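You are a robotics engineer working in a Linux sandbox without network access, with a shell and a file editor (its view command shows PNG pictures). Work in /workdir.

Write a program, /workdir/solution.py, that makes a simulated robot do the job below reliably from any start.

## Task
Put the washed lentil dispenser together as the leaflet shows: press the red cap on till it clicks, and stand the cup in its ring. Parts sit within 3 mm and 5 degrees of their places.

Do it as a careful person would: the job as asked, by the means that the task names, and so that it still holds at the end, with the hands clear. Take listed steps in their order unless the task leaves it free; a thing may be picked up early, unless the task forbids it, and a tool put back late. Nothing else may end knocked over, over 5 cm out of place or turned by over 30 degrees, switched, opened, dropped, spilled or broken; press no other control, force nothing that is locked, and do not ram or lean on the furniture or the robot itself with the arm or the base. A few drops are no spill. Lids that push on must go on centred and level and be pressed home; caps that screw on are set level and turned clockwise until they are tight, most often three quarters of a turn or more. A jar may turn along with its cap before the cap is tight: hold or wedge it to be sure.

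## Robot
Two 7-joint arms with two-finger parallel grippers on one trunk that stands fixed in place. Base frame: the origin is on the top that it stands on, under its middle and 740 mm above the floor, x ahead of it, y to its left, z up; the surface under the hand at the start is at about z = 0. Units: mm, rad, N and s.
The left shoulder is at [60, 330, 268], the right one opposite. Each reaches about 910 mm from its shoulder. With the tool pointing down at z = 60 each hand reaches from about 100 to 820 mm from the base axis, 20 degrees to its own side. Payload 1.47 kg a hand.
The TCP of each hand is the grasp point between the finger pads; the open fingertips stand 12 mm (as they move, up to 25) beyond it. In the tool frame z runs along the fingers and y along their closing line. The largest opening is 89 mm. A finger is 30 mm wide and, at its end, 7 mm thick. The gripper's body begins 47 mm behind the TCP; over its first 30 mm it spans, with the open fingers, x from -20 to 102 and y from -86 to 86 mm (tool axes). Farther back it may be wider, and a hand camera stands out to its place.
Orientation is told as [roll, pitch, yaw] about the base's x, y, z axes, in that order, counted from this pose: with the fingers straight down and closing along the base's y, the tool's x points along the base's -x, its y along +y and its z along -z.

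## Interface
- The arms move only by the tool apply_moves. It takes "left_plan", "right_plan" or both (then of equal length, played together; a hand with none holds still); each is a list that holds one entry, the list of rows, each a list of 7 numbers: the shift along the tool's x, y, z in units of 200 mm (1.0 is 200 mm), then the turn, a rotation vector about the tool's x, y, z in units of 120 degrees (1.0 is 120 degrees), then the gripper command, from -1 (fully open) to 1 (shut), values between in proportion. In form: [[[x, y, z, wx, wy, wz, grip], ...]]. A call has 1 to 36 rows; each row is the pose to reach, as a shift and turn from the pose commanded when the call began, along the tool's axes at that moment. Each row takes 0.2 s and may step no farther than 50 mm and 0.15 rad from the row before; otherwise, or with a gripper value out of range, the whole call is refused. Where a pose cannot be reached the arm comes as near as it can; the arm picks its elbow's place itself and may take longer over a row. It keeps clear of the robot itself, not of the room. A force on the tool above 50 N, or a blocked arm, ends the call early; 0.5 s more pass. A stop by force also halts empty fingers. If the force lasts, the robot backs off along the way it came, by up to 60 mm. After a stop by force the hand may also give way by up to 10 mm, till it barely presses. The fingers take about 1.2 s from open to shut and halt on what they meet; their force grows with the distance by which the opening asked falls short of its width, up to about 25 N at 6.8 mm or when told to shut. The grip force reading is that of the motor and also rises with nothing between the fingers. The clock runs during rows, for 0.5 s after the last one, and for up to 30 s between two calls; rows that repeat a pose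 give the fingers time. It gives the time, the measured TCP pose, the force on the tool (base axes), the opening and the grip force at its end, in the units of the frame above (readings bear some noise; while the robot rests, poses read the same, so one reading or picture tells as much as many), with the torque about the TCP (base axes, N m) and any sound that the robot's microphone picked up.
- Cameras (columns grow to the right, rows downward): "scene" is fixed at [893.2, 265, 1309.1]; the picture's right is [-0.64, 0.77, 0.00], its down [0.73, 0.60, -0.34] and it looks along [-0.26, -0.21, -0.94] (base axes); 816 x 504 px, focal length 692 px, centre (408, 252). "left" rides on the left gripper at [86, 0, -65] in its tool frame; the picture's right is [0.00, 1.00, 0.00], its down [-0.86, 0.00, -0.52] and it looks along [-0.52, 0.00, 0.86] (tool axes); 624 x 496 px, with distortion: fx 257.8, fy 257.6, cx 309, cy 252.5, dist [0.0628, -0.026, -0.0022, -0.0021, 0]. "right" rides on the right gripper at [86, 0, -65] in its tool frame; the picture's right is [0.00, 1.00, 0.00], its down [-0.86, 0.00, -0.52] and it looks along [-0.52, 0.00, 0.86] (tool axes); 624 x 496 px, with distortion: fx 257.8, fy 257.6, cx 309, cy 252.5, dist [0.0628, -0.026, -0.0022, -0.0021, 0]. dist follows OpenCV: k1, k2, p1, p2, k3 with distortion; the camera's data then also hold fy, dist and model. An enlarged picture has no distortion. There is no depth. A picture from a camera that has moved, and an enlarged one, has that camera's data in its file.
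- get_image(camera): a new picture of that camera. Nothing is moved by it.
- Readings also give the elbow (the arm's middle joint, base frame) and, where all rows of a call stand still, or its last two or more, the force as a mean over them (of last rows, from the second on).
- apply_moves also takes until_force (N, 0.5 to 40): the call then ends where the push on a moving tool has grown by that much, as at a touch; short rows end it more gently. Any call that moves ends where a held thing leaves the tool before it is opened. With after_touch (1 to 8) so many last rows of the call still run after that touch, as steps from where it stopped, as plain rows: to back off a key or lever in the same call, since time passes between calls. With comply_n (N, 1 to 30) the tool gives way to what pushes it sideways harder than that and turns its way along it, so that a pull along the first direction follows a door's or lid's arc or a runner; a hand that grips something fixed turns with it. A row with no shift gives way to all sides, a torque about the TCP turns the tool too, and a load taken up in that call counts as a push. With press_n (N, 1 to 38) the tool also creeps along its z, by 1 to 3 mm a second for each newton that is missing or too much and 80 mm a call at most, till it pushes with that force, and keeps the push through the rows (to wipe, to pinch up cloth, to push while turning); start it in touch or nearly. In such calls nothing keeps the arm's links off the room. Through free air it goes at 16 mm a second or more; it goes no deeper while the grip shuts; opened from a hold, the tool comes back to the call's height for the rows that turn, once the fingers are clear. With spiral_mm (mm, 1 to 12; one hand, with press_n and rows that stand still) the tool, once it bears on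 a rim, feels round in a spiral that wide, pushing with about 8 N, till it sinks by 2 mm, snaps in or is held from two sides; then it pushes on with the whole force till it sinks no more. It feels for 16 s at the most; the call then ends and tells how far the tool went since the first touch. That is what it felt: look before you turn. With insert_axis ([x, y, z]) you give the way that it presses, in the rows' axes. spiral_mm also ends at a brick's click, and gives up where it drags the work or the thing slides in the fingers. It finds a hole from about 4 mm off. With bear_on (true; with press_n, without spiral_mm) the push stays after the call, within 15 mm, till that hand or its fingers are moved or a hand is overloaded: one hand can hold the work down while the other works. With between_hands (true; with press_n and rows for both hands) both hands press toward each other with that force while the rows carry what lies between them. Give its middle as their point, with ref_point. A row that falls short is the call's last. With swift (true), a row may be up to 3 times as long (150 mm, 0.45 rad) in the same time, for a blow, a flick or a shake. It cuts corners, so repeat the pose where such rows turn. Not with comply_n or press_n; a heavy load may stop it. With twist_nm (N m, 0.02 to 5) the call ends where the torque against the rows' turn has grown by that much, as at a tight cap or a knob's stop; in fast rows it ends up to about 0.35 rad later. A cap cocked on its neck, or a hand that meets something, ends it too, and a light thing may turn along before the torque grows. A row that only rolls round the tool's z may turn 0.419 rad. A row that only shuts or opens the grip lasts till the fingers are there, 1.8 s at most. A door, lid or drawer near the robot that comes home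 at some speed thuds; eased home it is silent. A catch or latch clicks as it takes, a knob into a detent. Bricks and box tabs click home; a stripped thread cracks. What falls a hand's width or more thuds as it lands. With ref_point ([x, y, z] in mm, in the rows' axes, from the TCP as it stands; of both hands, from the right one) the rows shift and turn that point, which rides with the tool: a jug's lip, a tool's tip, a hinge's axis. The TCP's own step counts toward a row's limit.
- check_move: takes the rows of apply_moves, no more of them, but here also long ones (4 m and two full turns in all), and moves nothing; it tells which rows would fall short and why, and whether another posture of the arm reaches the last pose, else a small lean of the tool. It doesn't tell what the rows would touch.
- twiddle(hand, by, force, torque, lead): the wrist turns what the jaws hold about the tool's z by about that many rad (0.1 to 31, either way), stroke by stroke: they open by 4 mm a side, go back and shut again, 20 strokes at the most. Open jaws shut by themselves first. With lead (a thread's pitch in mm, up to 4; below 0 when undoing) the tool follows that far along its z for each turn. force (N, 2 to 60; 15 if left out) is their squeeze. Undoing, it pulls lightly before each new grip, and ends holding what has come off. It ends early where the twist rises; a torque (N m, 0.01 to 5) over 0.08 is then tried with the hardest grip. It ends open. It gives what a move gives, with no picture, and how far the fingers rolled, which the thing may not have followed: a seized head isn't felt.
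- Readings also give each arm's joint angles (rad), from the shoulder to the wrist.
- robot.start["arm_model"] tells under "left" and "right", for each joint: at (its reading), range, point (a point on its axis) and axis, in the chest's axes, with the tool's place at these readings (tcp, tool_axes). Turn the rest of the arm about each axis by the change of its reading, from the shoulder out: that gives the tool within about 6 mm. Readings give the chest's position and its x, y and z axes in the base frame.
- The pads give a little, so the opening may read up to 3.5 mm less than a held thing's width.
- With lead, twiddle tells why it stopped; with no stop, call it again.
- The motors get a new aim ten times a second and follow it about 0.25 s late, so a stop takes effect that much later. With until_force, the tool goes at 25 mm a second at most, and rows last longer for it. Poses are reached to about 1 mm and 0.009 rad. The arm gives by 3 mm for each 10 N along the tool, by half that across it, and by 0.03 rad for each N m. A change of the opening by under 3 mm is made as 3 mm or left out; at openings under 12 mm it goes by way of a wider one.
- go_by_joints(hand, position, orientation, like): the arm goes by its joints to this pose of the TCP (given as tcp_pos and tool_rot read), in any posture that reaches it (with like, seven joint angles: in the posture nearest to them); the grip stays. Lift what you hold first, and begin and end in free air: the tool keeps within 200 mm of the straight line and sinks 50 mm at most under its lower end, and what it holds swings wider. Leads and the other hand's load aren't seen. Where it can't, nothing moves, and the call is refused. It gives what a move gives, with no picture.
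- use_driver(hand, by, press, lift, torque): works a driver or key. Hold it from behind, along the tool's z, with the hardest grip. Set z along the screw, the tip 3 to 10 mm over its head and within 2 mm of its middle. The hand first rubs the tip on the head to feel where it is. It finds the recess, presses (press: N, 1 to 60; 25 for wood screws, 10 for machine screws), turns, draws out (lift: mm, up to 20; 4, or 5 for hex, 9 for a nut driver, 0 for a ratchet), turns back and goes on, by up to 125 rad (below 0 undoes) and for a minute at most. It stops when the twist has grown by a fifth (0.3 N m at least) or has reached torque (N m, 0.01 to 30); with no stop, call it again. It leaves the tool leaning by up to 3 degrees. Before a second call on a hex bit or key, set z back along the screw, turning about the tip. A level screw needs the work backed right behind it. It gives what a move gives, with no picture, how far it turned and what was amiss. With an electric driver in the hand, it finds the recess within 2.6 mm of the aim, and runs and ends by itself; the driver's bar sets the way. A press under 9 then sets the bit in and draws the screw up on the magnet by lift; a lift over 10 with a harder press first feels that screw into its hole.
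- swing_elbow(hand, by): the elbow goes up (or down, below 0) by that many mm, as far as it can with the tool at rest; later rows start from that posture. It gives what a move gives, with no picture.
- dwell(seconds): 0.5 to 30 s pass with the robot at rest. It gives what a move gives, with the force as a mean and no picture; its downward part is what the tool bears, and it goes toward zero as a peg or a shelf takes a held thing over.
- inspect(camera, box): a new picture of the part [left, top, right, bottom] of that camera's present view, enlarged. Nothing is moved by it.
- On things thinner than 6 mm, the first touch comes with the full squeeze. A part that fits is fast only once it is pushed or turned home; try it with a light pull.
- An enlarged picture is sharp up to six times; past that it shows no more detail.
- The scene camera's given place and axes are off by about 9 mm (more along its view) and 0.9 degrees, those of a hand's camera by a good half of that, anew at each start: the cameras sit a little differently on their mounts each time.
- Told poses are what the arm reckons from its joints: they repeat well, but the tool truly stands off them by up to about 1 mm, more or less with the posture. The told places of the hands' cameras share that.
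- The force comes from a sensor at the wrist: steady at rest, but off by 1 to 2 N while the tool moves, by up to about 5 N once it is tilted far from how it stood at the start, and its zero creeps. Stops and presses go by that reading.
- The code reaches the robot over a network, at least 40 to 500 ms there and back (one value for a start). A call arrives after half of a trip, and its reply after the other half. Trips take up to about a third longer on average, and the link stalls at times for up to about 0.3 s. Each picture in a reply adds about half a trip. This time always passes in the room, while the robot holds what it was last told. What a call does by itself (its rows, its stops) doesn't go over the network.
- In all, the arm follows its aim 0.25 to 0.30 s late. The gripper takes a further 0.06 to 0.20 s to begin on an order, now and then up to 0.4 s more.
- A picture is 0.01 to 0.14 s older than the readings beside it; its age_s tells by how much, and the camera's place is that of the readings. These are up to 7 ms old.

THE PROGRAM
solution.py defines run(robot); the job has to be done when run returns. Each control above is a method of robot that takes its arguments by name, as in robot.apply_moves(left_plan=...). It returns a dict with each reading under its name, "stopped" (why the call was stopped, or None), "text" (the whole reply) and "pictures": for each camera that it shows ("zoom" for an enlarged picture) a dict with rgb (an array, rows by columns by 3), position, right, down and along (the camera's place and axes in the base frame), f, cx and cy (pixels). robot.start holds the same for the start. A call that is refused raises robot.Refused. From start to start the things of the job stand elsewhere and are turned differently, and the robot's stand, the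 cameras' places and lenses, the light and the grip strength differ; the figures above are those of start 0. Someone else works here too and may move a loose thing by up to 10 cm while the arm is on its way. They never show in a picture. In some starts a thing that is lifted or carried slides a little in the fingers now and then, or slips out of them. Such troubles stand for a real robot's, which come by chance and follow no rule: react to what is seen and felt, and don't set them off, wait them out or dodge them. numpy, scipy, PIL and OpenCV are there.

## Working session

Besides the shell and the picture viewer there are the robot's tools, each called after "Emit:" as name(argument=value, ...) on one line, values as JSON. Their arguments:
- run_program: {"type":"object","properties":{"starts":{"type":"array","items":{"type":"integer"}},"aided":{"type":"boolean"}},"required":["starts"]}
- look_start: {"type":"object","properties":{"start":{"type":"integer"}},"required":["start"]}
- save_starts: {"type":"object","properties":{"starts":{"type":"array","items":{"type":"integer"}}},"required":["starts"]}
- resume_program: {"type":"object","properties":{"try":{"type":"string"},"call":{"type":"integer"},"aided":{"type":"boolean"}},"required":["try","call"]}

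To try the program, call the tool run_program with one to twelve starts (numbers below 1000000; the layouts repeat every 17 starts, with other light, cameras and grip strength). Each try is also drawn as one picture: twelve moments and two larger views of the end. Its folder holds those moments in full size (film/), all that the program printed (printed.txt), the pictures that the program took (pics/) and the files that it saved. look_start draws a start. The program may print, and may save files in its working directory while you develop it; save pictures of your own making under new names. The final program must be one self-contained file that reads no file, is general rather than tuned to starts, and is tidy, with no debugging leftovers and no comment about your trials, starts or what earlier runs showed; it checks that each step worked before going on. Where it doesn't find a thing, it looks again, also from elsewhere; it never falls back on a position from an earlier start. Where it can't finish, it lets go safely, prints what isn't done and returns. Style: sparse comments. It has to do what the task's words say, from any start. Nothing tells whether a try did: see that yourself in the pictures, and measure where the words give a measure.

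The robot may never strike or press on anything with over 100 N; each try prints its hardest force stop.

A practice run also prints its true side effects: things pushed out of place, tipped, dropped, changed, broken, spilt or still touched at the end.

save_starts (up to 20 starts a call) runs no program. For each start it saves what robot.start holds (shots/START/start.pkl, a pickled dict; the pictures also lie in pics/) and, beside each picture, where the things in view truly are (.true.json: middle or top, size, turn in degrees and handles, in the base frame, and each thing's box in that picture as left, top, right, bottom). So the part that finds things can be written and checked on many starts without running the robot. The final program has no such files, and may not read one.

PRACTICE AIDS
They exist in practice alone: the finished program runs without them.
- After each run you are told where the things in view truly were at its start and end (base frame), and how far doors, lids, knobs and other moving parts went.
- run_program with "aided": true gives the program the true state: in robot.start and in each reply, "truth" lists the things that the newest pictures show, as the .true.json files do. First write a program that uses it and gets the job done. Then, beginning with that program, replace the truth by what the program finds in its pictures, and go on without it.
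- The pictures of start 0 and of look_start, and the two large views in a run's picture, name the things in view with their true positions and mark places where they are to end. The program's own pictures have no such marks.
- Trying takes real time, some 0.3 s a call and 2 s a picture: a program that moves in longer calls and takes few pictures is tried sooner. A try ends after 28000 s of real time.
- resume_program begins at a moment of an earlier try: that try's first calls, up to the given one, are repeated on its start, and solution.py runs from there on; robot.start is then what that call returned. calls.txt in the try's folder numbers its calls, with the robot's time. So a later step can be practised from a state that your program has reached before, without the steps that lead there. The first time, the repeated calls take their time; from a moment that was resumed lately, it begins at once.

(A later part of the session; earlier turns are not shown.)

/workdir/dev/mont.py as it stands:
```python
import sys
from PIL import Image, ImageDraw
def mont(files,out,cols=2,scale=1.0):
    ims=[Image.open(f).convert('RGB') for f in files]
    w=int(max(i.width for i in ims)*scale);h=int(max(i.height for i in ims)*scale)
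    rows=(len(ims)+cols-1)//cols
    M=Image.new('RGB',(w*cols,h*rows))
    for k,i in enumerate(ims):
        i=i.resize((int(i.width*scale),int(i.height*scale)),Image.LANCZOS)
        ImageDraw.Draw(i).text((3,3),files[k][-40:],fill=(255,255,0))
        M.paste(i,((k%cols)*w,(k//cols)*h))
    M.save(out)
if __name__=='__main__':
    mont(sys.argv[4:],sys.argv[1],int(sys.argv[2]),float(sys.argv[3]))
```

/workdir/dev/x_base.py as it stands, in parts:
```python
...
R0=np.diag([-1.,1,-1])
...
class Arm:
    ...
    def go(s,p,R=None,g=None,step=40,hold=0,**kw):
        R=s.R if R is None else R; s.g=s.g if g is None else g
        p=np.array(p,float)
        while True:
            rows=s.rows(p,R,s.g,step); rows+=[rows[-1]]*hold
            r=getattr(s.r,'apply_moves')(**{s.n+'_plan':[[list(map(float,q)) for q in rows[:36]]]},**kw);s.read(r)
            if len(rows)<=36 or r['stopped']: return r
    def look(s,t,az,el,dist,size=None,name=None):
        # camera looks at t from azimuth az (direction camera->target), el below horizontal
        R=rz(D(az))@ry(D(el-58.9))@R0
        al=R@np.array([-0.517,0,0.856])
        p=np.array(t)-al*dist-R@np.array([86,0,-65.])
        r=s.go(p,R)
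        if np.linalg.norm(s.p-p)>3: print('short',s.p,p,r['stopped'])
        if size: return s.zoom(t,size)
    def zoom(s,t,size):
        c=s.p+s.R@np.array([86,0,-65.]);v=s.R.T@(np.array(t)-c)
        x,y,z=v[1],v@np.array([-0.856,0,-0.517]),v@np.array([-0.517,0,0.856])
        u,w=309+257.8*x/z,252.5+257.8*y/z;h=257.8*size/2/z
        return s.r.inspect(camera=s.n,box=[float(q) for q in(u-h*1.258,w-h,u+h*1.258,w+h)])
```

View /workdir/view/m.png

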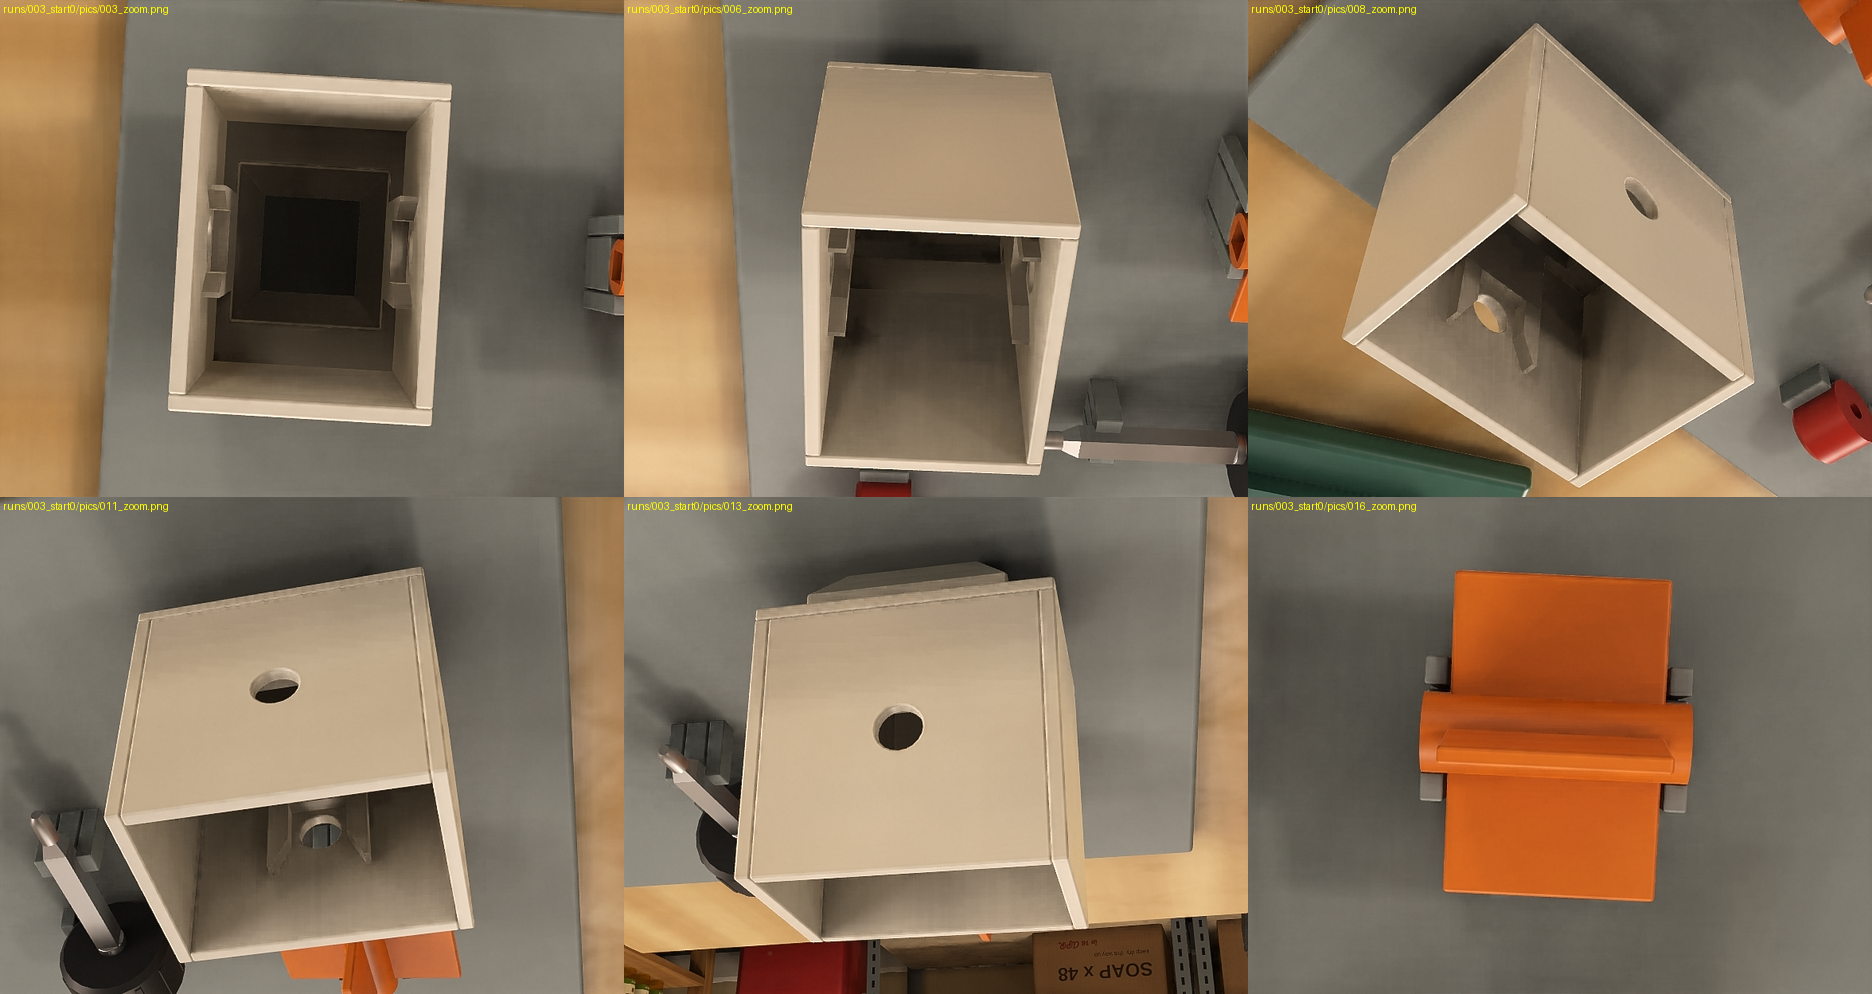

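View /workdir/view/m2.png

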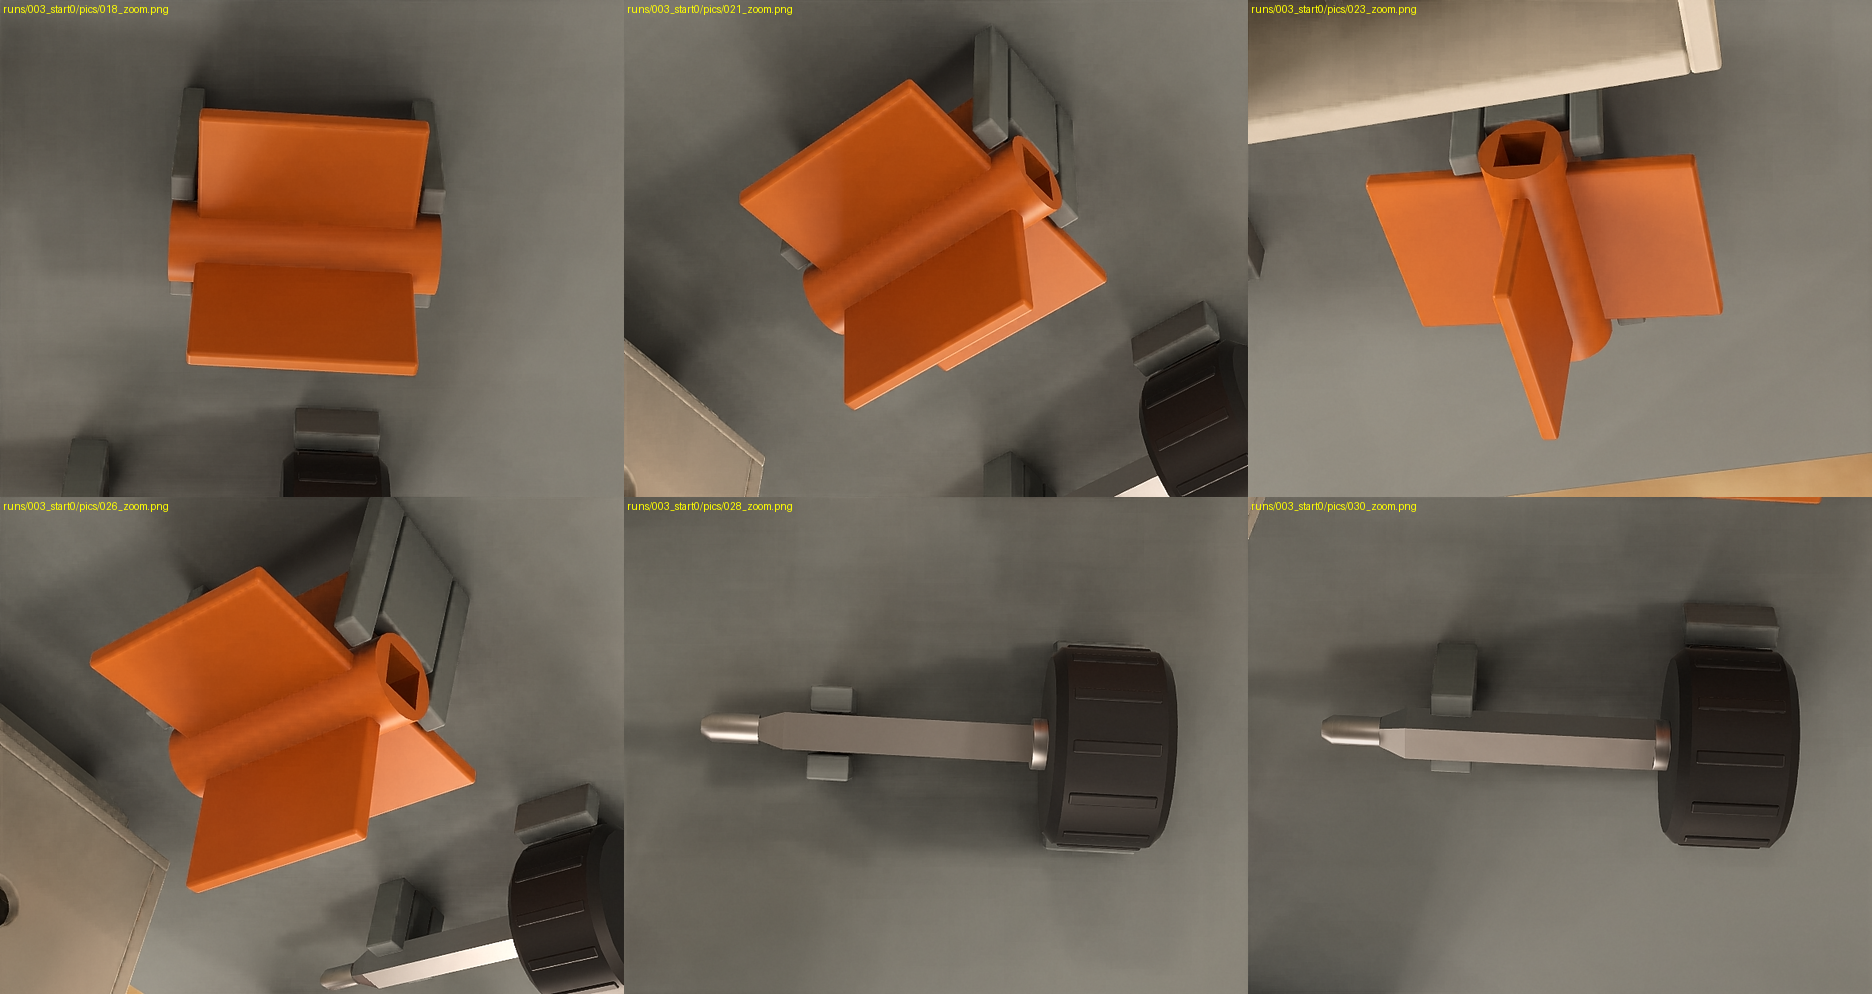

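View /workdir/view/m3.png

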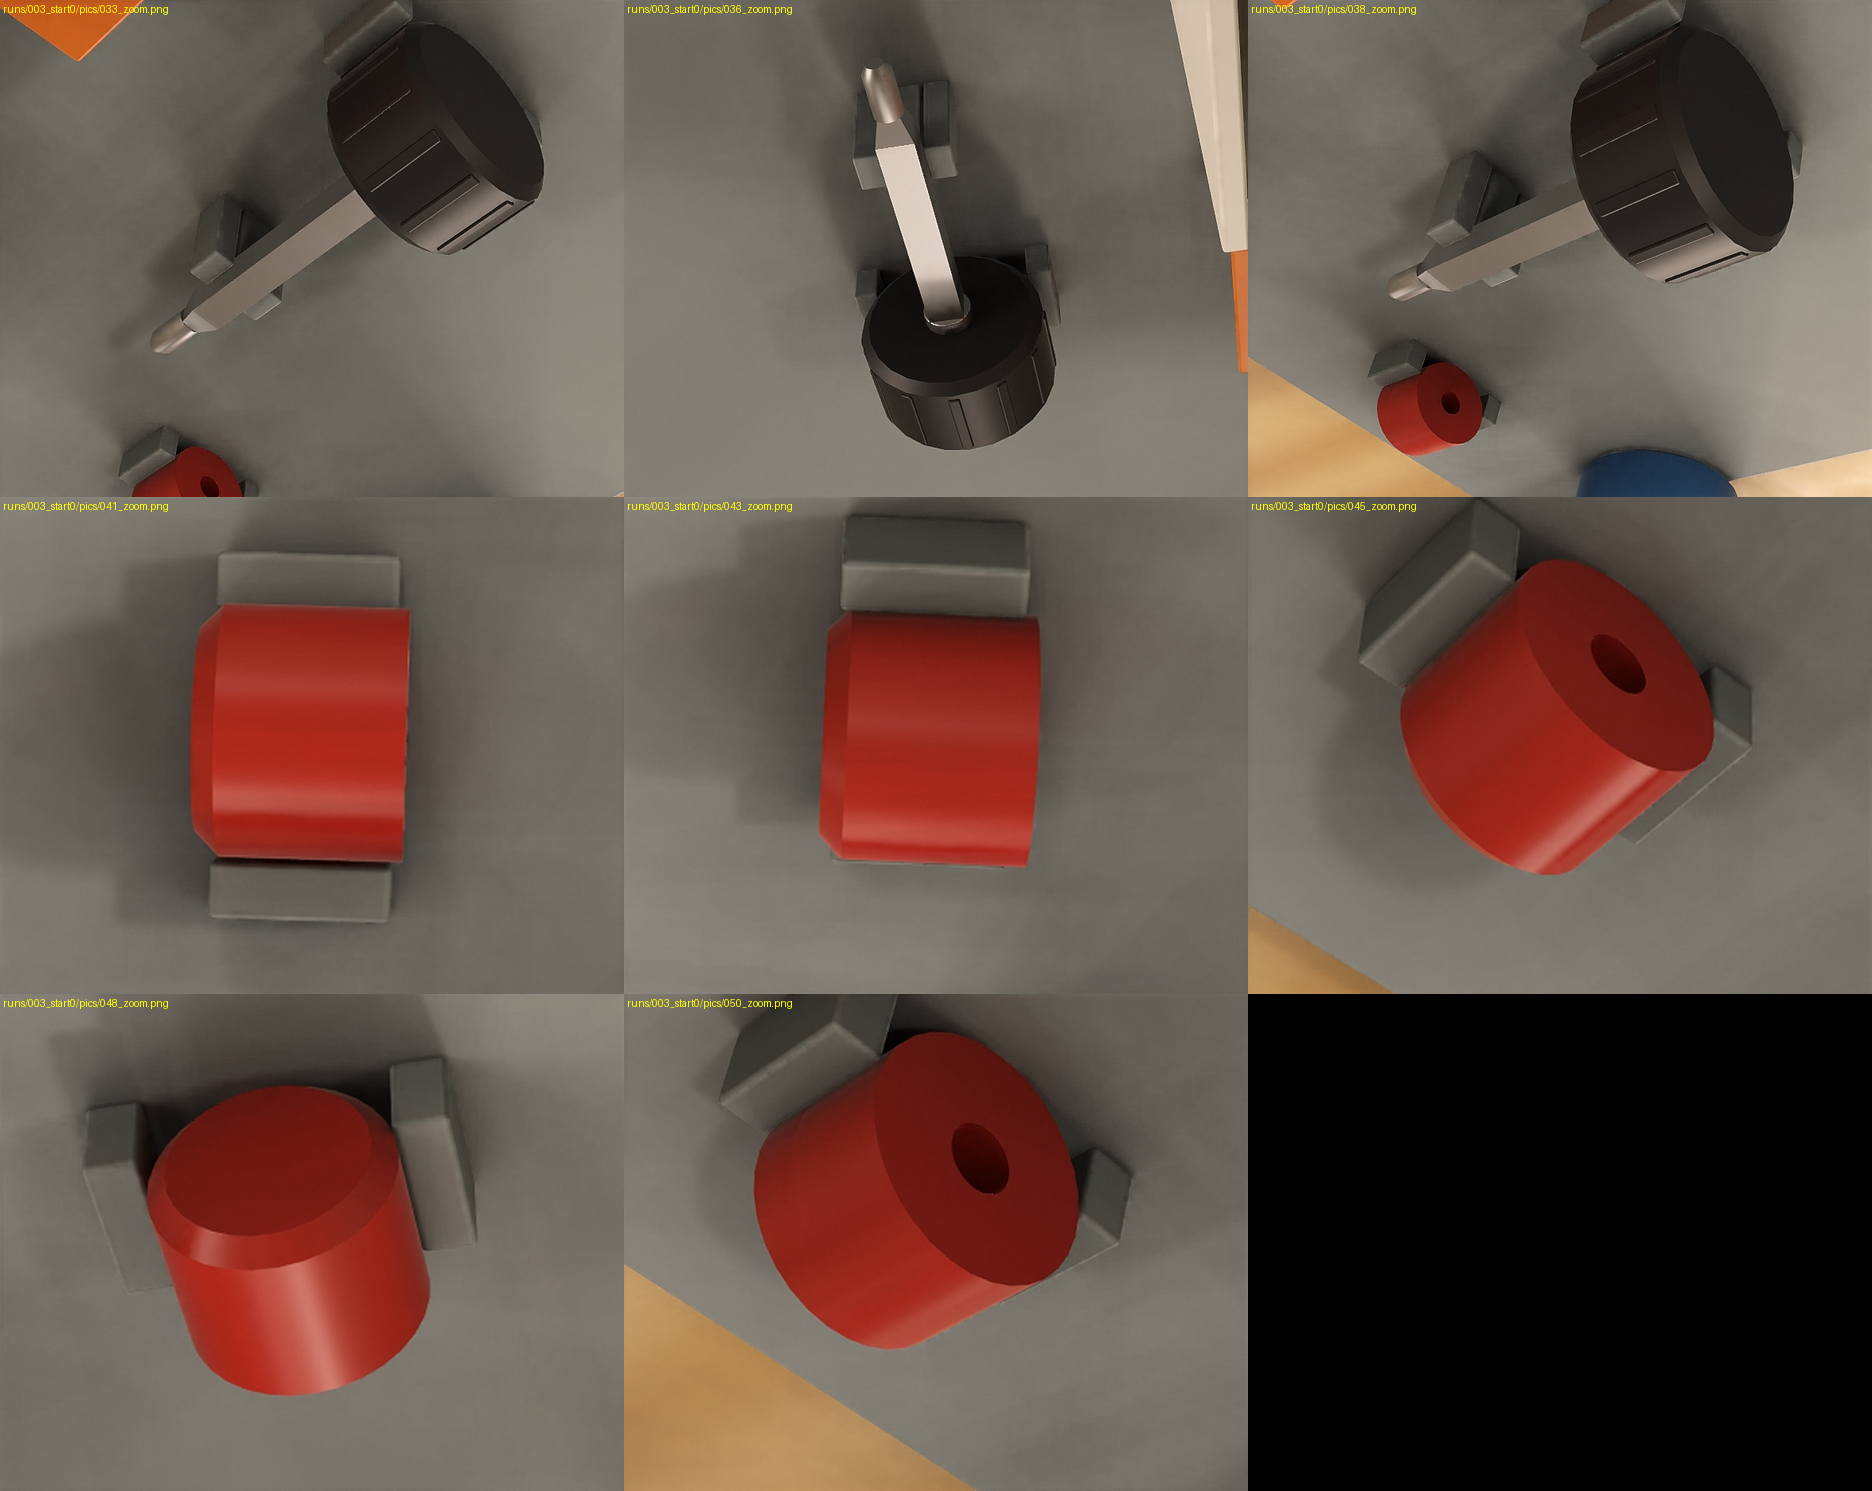

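```bash
cd /workdir; cat dev/x_base.py > solution.py; cat >> solution.py <<'E'
def run(robot):
    L,Rr=Arm(robot,'left'),Arm(robot,'right')
    T={t['name']:np.array(t['centre']) for t in robot.start['truth']}
    L.go([400,330,330])
    for n,size,dist,views in(('drip tray',125,270,((0,90),(0,55),(60,35),(-60,35))),('hopper lid',125,270,((0,90),(0,45),(70,20))),('stone sieve',120,270,((0,90),(0,55),(70,22))),('lentil hopper',150,300,((0,90),(0,55),(60,40))),
       ('dispenser stand',220,350,((0,90),(25,55),(70,40),(115,35),(115,55)))):
        for az,el in views:
            r=Rr.look(T[n],az,el,dist,size);print(n,az,el,Rr.p,r['text'])
    Rr.go([400,-330,330],R0)
    for az,el in ((0,90),(0,50),(70,35)):
        L.look(T['portion cup'],az,el,270,130)
    L.go([400,330,330],R0)
    L.look(T['dispenser stand']+[-10,0,-35],-30,50,330,130)
    L.zoom(T['dispenser stand']+[0,0,45],130)
    L.zoom(T['dispenser stand'],230)
    robot.get_image(camera='left')
E
```

```text
(no output)
```

Emit:
run_program(starts=[0], aided=true)

```text
start 0: the program ran to its end; ended at 67 s after 50 calls; force stops 0; side effects: none; picture: runs/004_start0/film.png
truly, at the start (base frame, mm): dispenser stand middle [485.0, -23.0, 52.0], turned 115.0 degrees; drip tray middle [606.0, -351.0, 20.0], turned -104.0 degrees; wheel housing middle [453.0, 195.0, 49.0], turned 87.0 degrees; paddle wheel middle [460.0, 295.0, 39.0], turned -3.0 degrees; knob axle middle [543.0, 268.0, 28.0], turned 88.0 degrees; lentil hopper middle [373.0, -331.0, 54.0], turned -80.0 degrees; stone sieve middle [394.0, -216.0, 20.0], turned -84.0 degrees; hopper lid middle [586.0, -237.0, 24.0], turned 89.0 degrees; portion cup middle [655.0, 170.0, 34.0], turned -6.0 degrees; axle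 cap middle [582.0, 179.0, 20.0], turned 178.0 degrees; wheel board middle [528.0, 271.0, 20.0], turned 87.0 degrees; dispenser leaflet middle [194.0, 27.0, 133.0], turned 82.0 degrees; hopper board middle [525.0, -306.0, 5.0], turned 89.0 degrees
truly, at the end (base frame, mm): dispenser stand middle [485.0, -23.0, 52.0], turned 115.0 degrees; drip tray middle [606.0, -351.0, 20.0], turned -104.0 degrees; wheel housing middle [453.0, 195.0, 49.0], turned 87.0 degrees; paddle wheel middle [460.0, 295.0, 39.0], turned -3.0 degrees; knob axle middle [543.0, 268.0, 28.0], turned 88.0 degrees; lentil hopper middle [373.0, -331.0, 54.0], turned -80.0 degrees; stone sieve middle [394.0, -216.0, 20.0], turned -84.0 degrees; hopper lid middle [586.0, -237.0, 24.0], turned 89.0 degrees; portion cup middle [655.0, 170.0, 34.0], turned -6.0 degrees; axle cap middle [582.0, 179.0, 20.0], turned 178.0 degrees; dispenser leaflet middle [194.0, 29.0, 133.0], turned 82.0 degrees; hopper board middle [525.0, -306.0, 5.0], turned 89.0 degrees; wheel board middle [528.0, 271.0, 20.0], turned 87.0 degrees; clothes basket middle [306.0, -593.0, 45.0], turned 90.0 degrees; teal t-shirt middle [287.0, -606.0, 39.0], its own corners (two of the hem, then the upper outer ends) [[227.0, -631.0, 5.0], [277.0, -584.0, 5.0], [394.0, -618.0, 5.0], [311.0, -646.0, 5.0]], the middle of its top edge [303.0, -624.0, 83.0], 17% lying open
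short [ 627.4 -337.8  200.1] [ 645.91916353 -351.          189.92410919] None
drip tray 0 90 [ 627.4 -337.8  200.1] 4.31 times; it has an f, cx and cy of its own
drip tray 0 55 [ 541.3 -350.5  182.7] 4.18 times; it has an f, cx and cy of its own
short [ 545.3 -403.6  164.2] [ 547.85150507 -451.7161476   150.16432941] None
drip tray 60 35 [ 545.3 -403.6  164.2] 3.98 times; it has an f, cx and cy of its own
drip tray -60 35 [ 548.5 -250.5  151.2] 4.17 times; it has an f, cx and cy of its own
short [ 621.7 -238.5  192.5] [ 625.91916353 -237.          193.92410919] None
hopper lid 0 90 [ 621.7 -238.5  192.5] 4.13 times; it has an f, cx and cy of its own
hopper lid 0 45 [ 494.1 -236.8  173.1] 4.18 times; it has an f, cx and cy of its own
short [ 518.6 -318.   144.3] [ 536.05709908 -374.21699254  119.62921157] stopped in row 8 (right hand): the arm was blocked (forearm on something outside); the commanded pose is now the measured one
hopper lid 70 20 [ 518.6 -318.   144.3] 3.89 times; it has an f, cx and cy of its own
stone sieve 0 90 [ 433.9 -216.1  190.2] 4.34 times; it has an f, cx and cy of its own
stone sieve 0 55 [ 329.3 -216.5  182.2] 4.34 times; it has an f, cx and cy of its own
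short [ 339.4 -298.8  143.7] [ 345.22898486 -349.99726283  120.66709559] None
stone sieve 70 22 [ 339.4 -298.8  143.7] 4.03 times; it has an f, cx and cy of its own
lentil hopper 0 90 [ 413.1 -330.6  254.2] 3.87 times; it has an f, cx and cy of its own
lentil hopper 0 55 [ 290.6 -330.7  240.3] 3.86 times; it has an f, cx and cy of its own
short [ 304.1 -407.8  221.2] [ 309.24907045 -441.41984902  213.07647823] None
lentil hopper 60 40 [ 304.1 -407.8  221.2] 3.75 times; it has an f, cx and cy of its own
short [518.  -33.7 299.5] [524.87615927 -23.         301.92509762] None
dispenser stand 0 90 [518.  -33.7 299.5] 3.05 times; it has an f, cx and cy of its own
dispenser stand 25 55 [385.9 -69.3 279.5] 3.07 times; it has an f, cx and cy of its own
dispenser stand 70 40 [ 427.2 -177.8  242.8] 3.07 times; it has an f, cx and cy of its own
short [ 435.4 -178.1  243.3] [ 561.85508733 -187.81626665  228.01578423] None
dispenser stand 115 35 [ 435.4 -178.1  243.3] 3.06 times; it has an f, cx and cy of its own
short [ 435.4 -178.1  244.1] [ 531.77814023 -123.31604545  279.59867997] None
dispenser stand 115 55 [ 435.4 -178.1  244.1] 3.07 times; it has an f, cx and cy of its own
short [627.9 206.1 230.5] [694.91916353 170.         203.92410919] None
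```

```bash
cd /workdir; R=$(ls -d runs/*|tail -1); cat $R/printed.txt | cut -c1-200; Z=($(ls $R/pics/*zoom.png)); python3 dev/mont.py view/m.png 3 1 ${Z[@]:0:9};  python3 dev/mont.py view/m2.png 3 1 ${Z[@]:9:9}; python3 dev/mont.py view/m3.png 3 1 ${Z[@]:18:8}
```

```text
short [ 627.4 -337.8  200.1] [ 645.91916353 -351.          189.92410919] None
drip tray 0 90 [ 627.4 -337.8  200.1] 4.31 times; it has an f, cx and cy of its own
drip tray 0 55 [ 541.3 -350.5  182.7] 4.18 times; it has an f, cx and cy of its own
short [ 545.3 -403.6  164.2] [ 547.85150507 -451.7161476   150.16432941] None
drip tray 60 35 [ 545.3 -403.6  164.2] 3.98 times; it has an f, cx and cy of its own
drip tray -60 35 [ 548.5 -250.5  151.2] 4.17 times; it has an f, cx and cy of its own
short [ 621.7 -238.5  192.5] [ 625.91916353 -237.          193.92410919] None
hopper lid 0 90 [ 621.7 -238.5  192.5] 4.13 times; it has an f, cx and cy of its own
hopper lid 0 45 [ 494.1 -236.8  173.1] 4.18 times; it has an f, cx and cy of its own
short [ 518.6 -318.   144.3] [ 536.05709908 -374.21699254  119.62921157] stopped in row 8 (right hand): the arm was blocked (forearm on something outside); the commanded pose is now the measured one
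hopper lid 70 20 [ 518.6 -318.   144.3] 3.89 times; it has an f, cx and cy of its own
stone sieve 0 90 [ 433.9 -216.1  190.2] 4.34 times; it has an f, cx and cy of its own
stone sieve 0 55 [ 329.3 -216.5  182.2] 4.34 times; it has an f, cx and cy of its own
short [ 339.4 -298.8  143.7] [ 345.22898486 -349.99726283  120.66709559] None
stone sieve 70 22 [ 339.4 -298.8  143.7] 4.03 times; it has an f, cx and cy of its own
lentil hopper 0 90 [ 413.1 -330.6  254.2] 3.87 times; it has an f, cx and cy of its own
lentil hopper 0 55 [ 290.6 -330.7  240.3] 3.86 times; it has an f, cx and cy of its own
short [ 304.1 -407.8  221.2] [ 309.24907045 -441.41984902  213.07647823] None
lentil hopper 60 40 [ 304.1 -407.8  221.2] 3.75 times; it has an f, cx and cy of its own
short [518.  -33.7 299.5] [524.87615927 -23.         301.92509762] None
dispenser stand 0 90 [518.  -33.7 299.5] 3.05 times; it has an f, cx and cy of its own
dispenser stand 25 55 [385.9 -69.3 279.5] 3.07 times; it has an f, cx and cy of its own
dispenser stand 70 40 [ 427.2 -177.8  242.8] 3.07 times; it has an f, cx and cy of its own
short [ 435.4 -178.1  243.3] [ 561.85508733 -187.81626665  228.01578423] None
dispenser stand 115 35 [ 435.4 -178.1  243.3] 3.06 times; it has an f, cx and cy of its own
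short [ 435.4 -178.1  244.1] [ 531.77814023 -123.31604545  279.59867997] None
dispenser stand 115 55 [ 435.4 -178.1  244.1] 3.07 times; it has an f, cx and cy of its own
short [627.9 206.1 230.5] [694.91916353 170.         203.92410919] None
```

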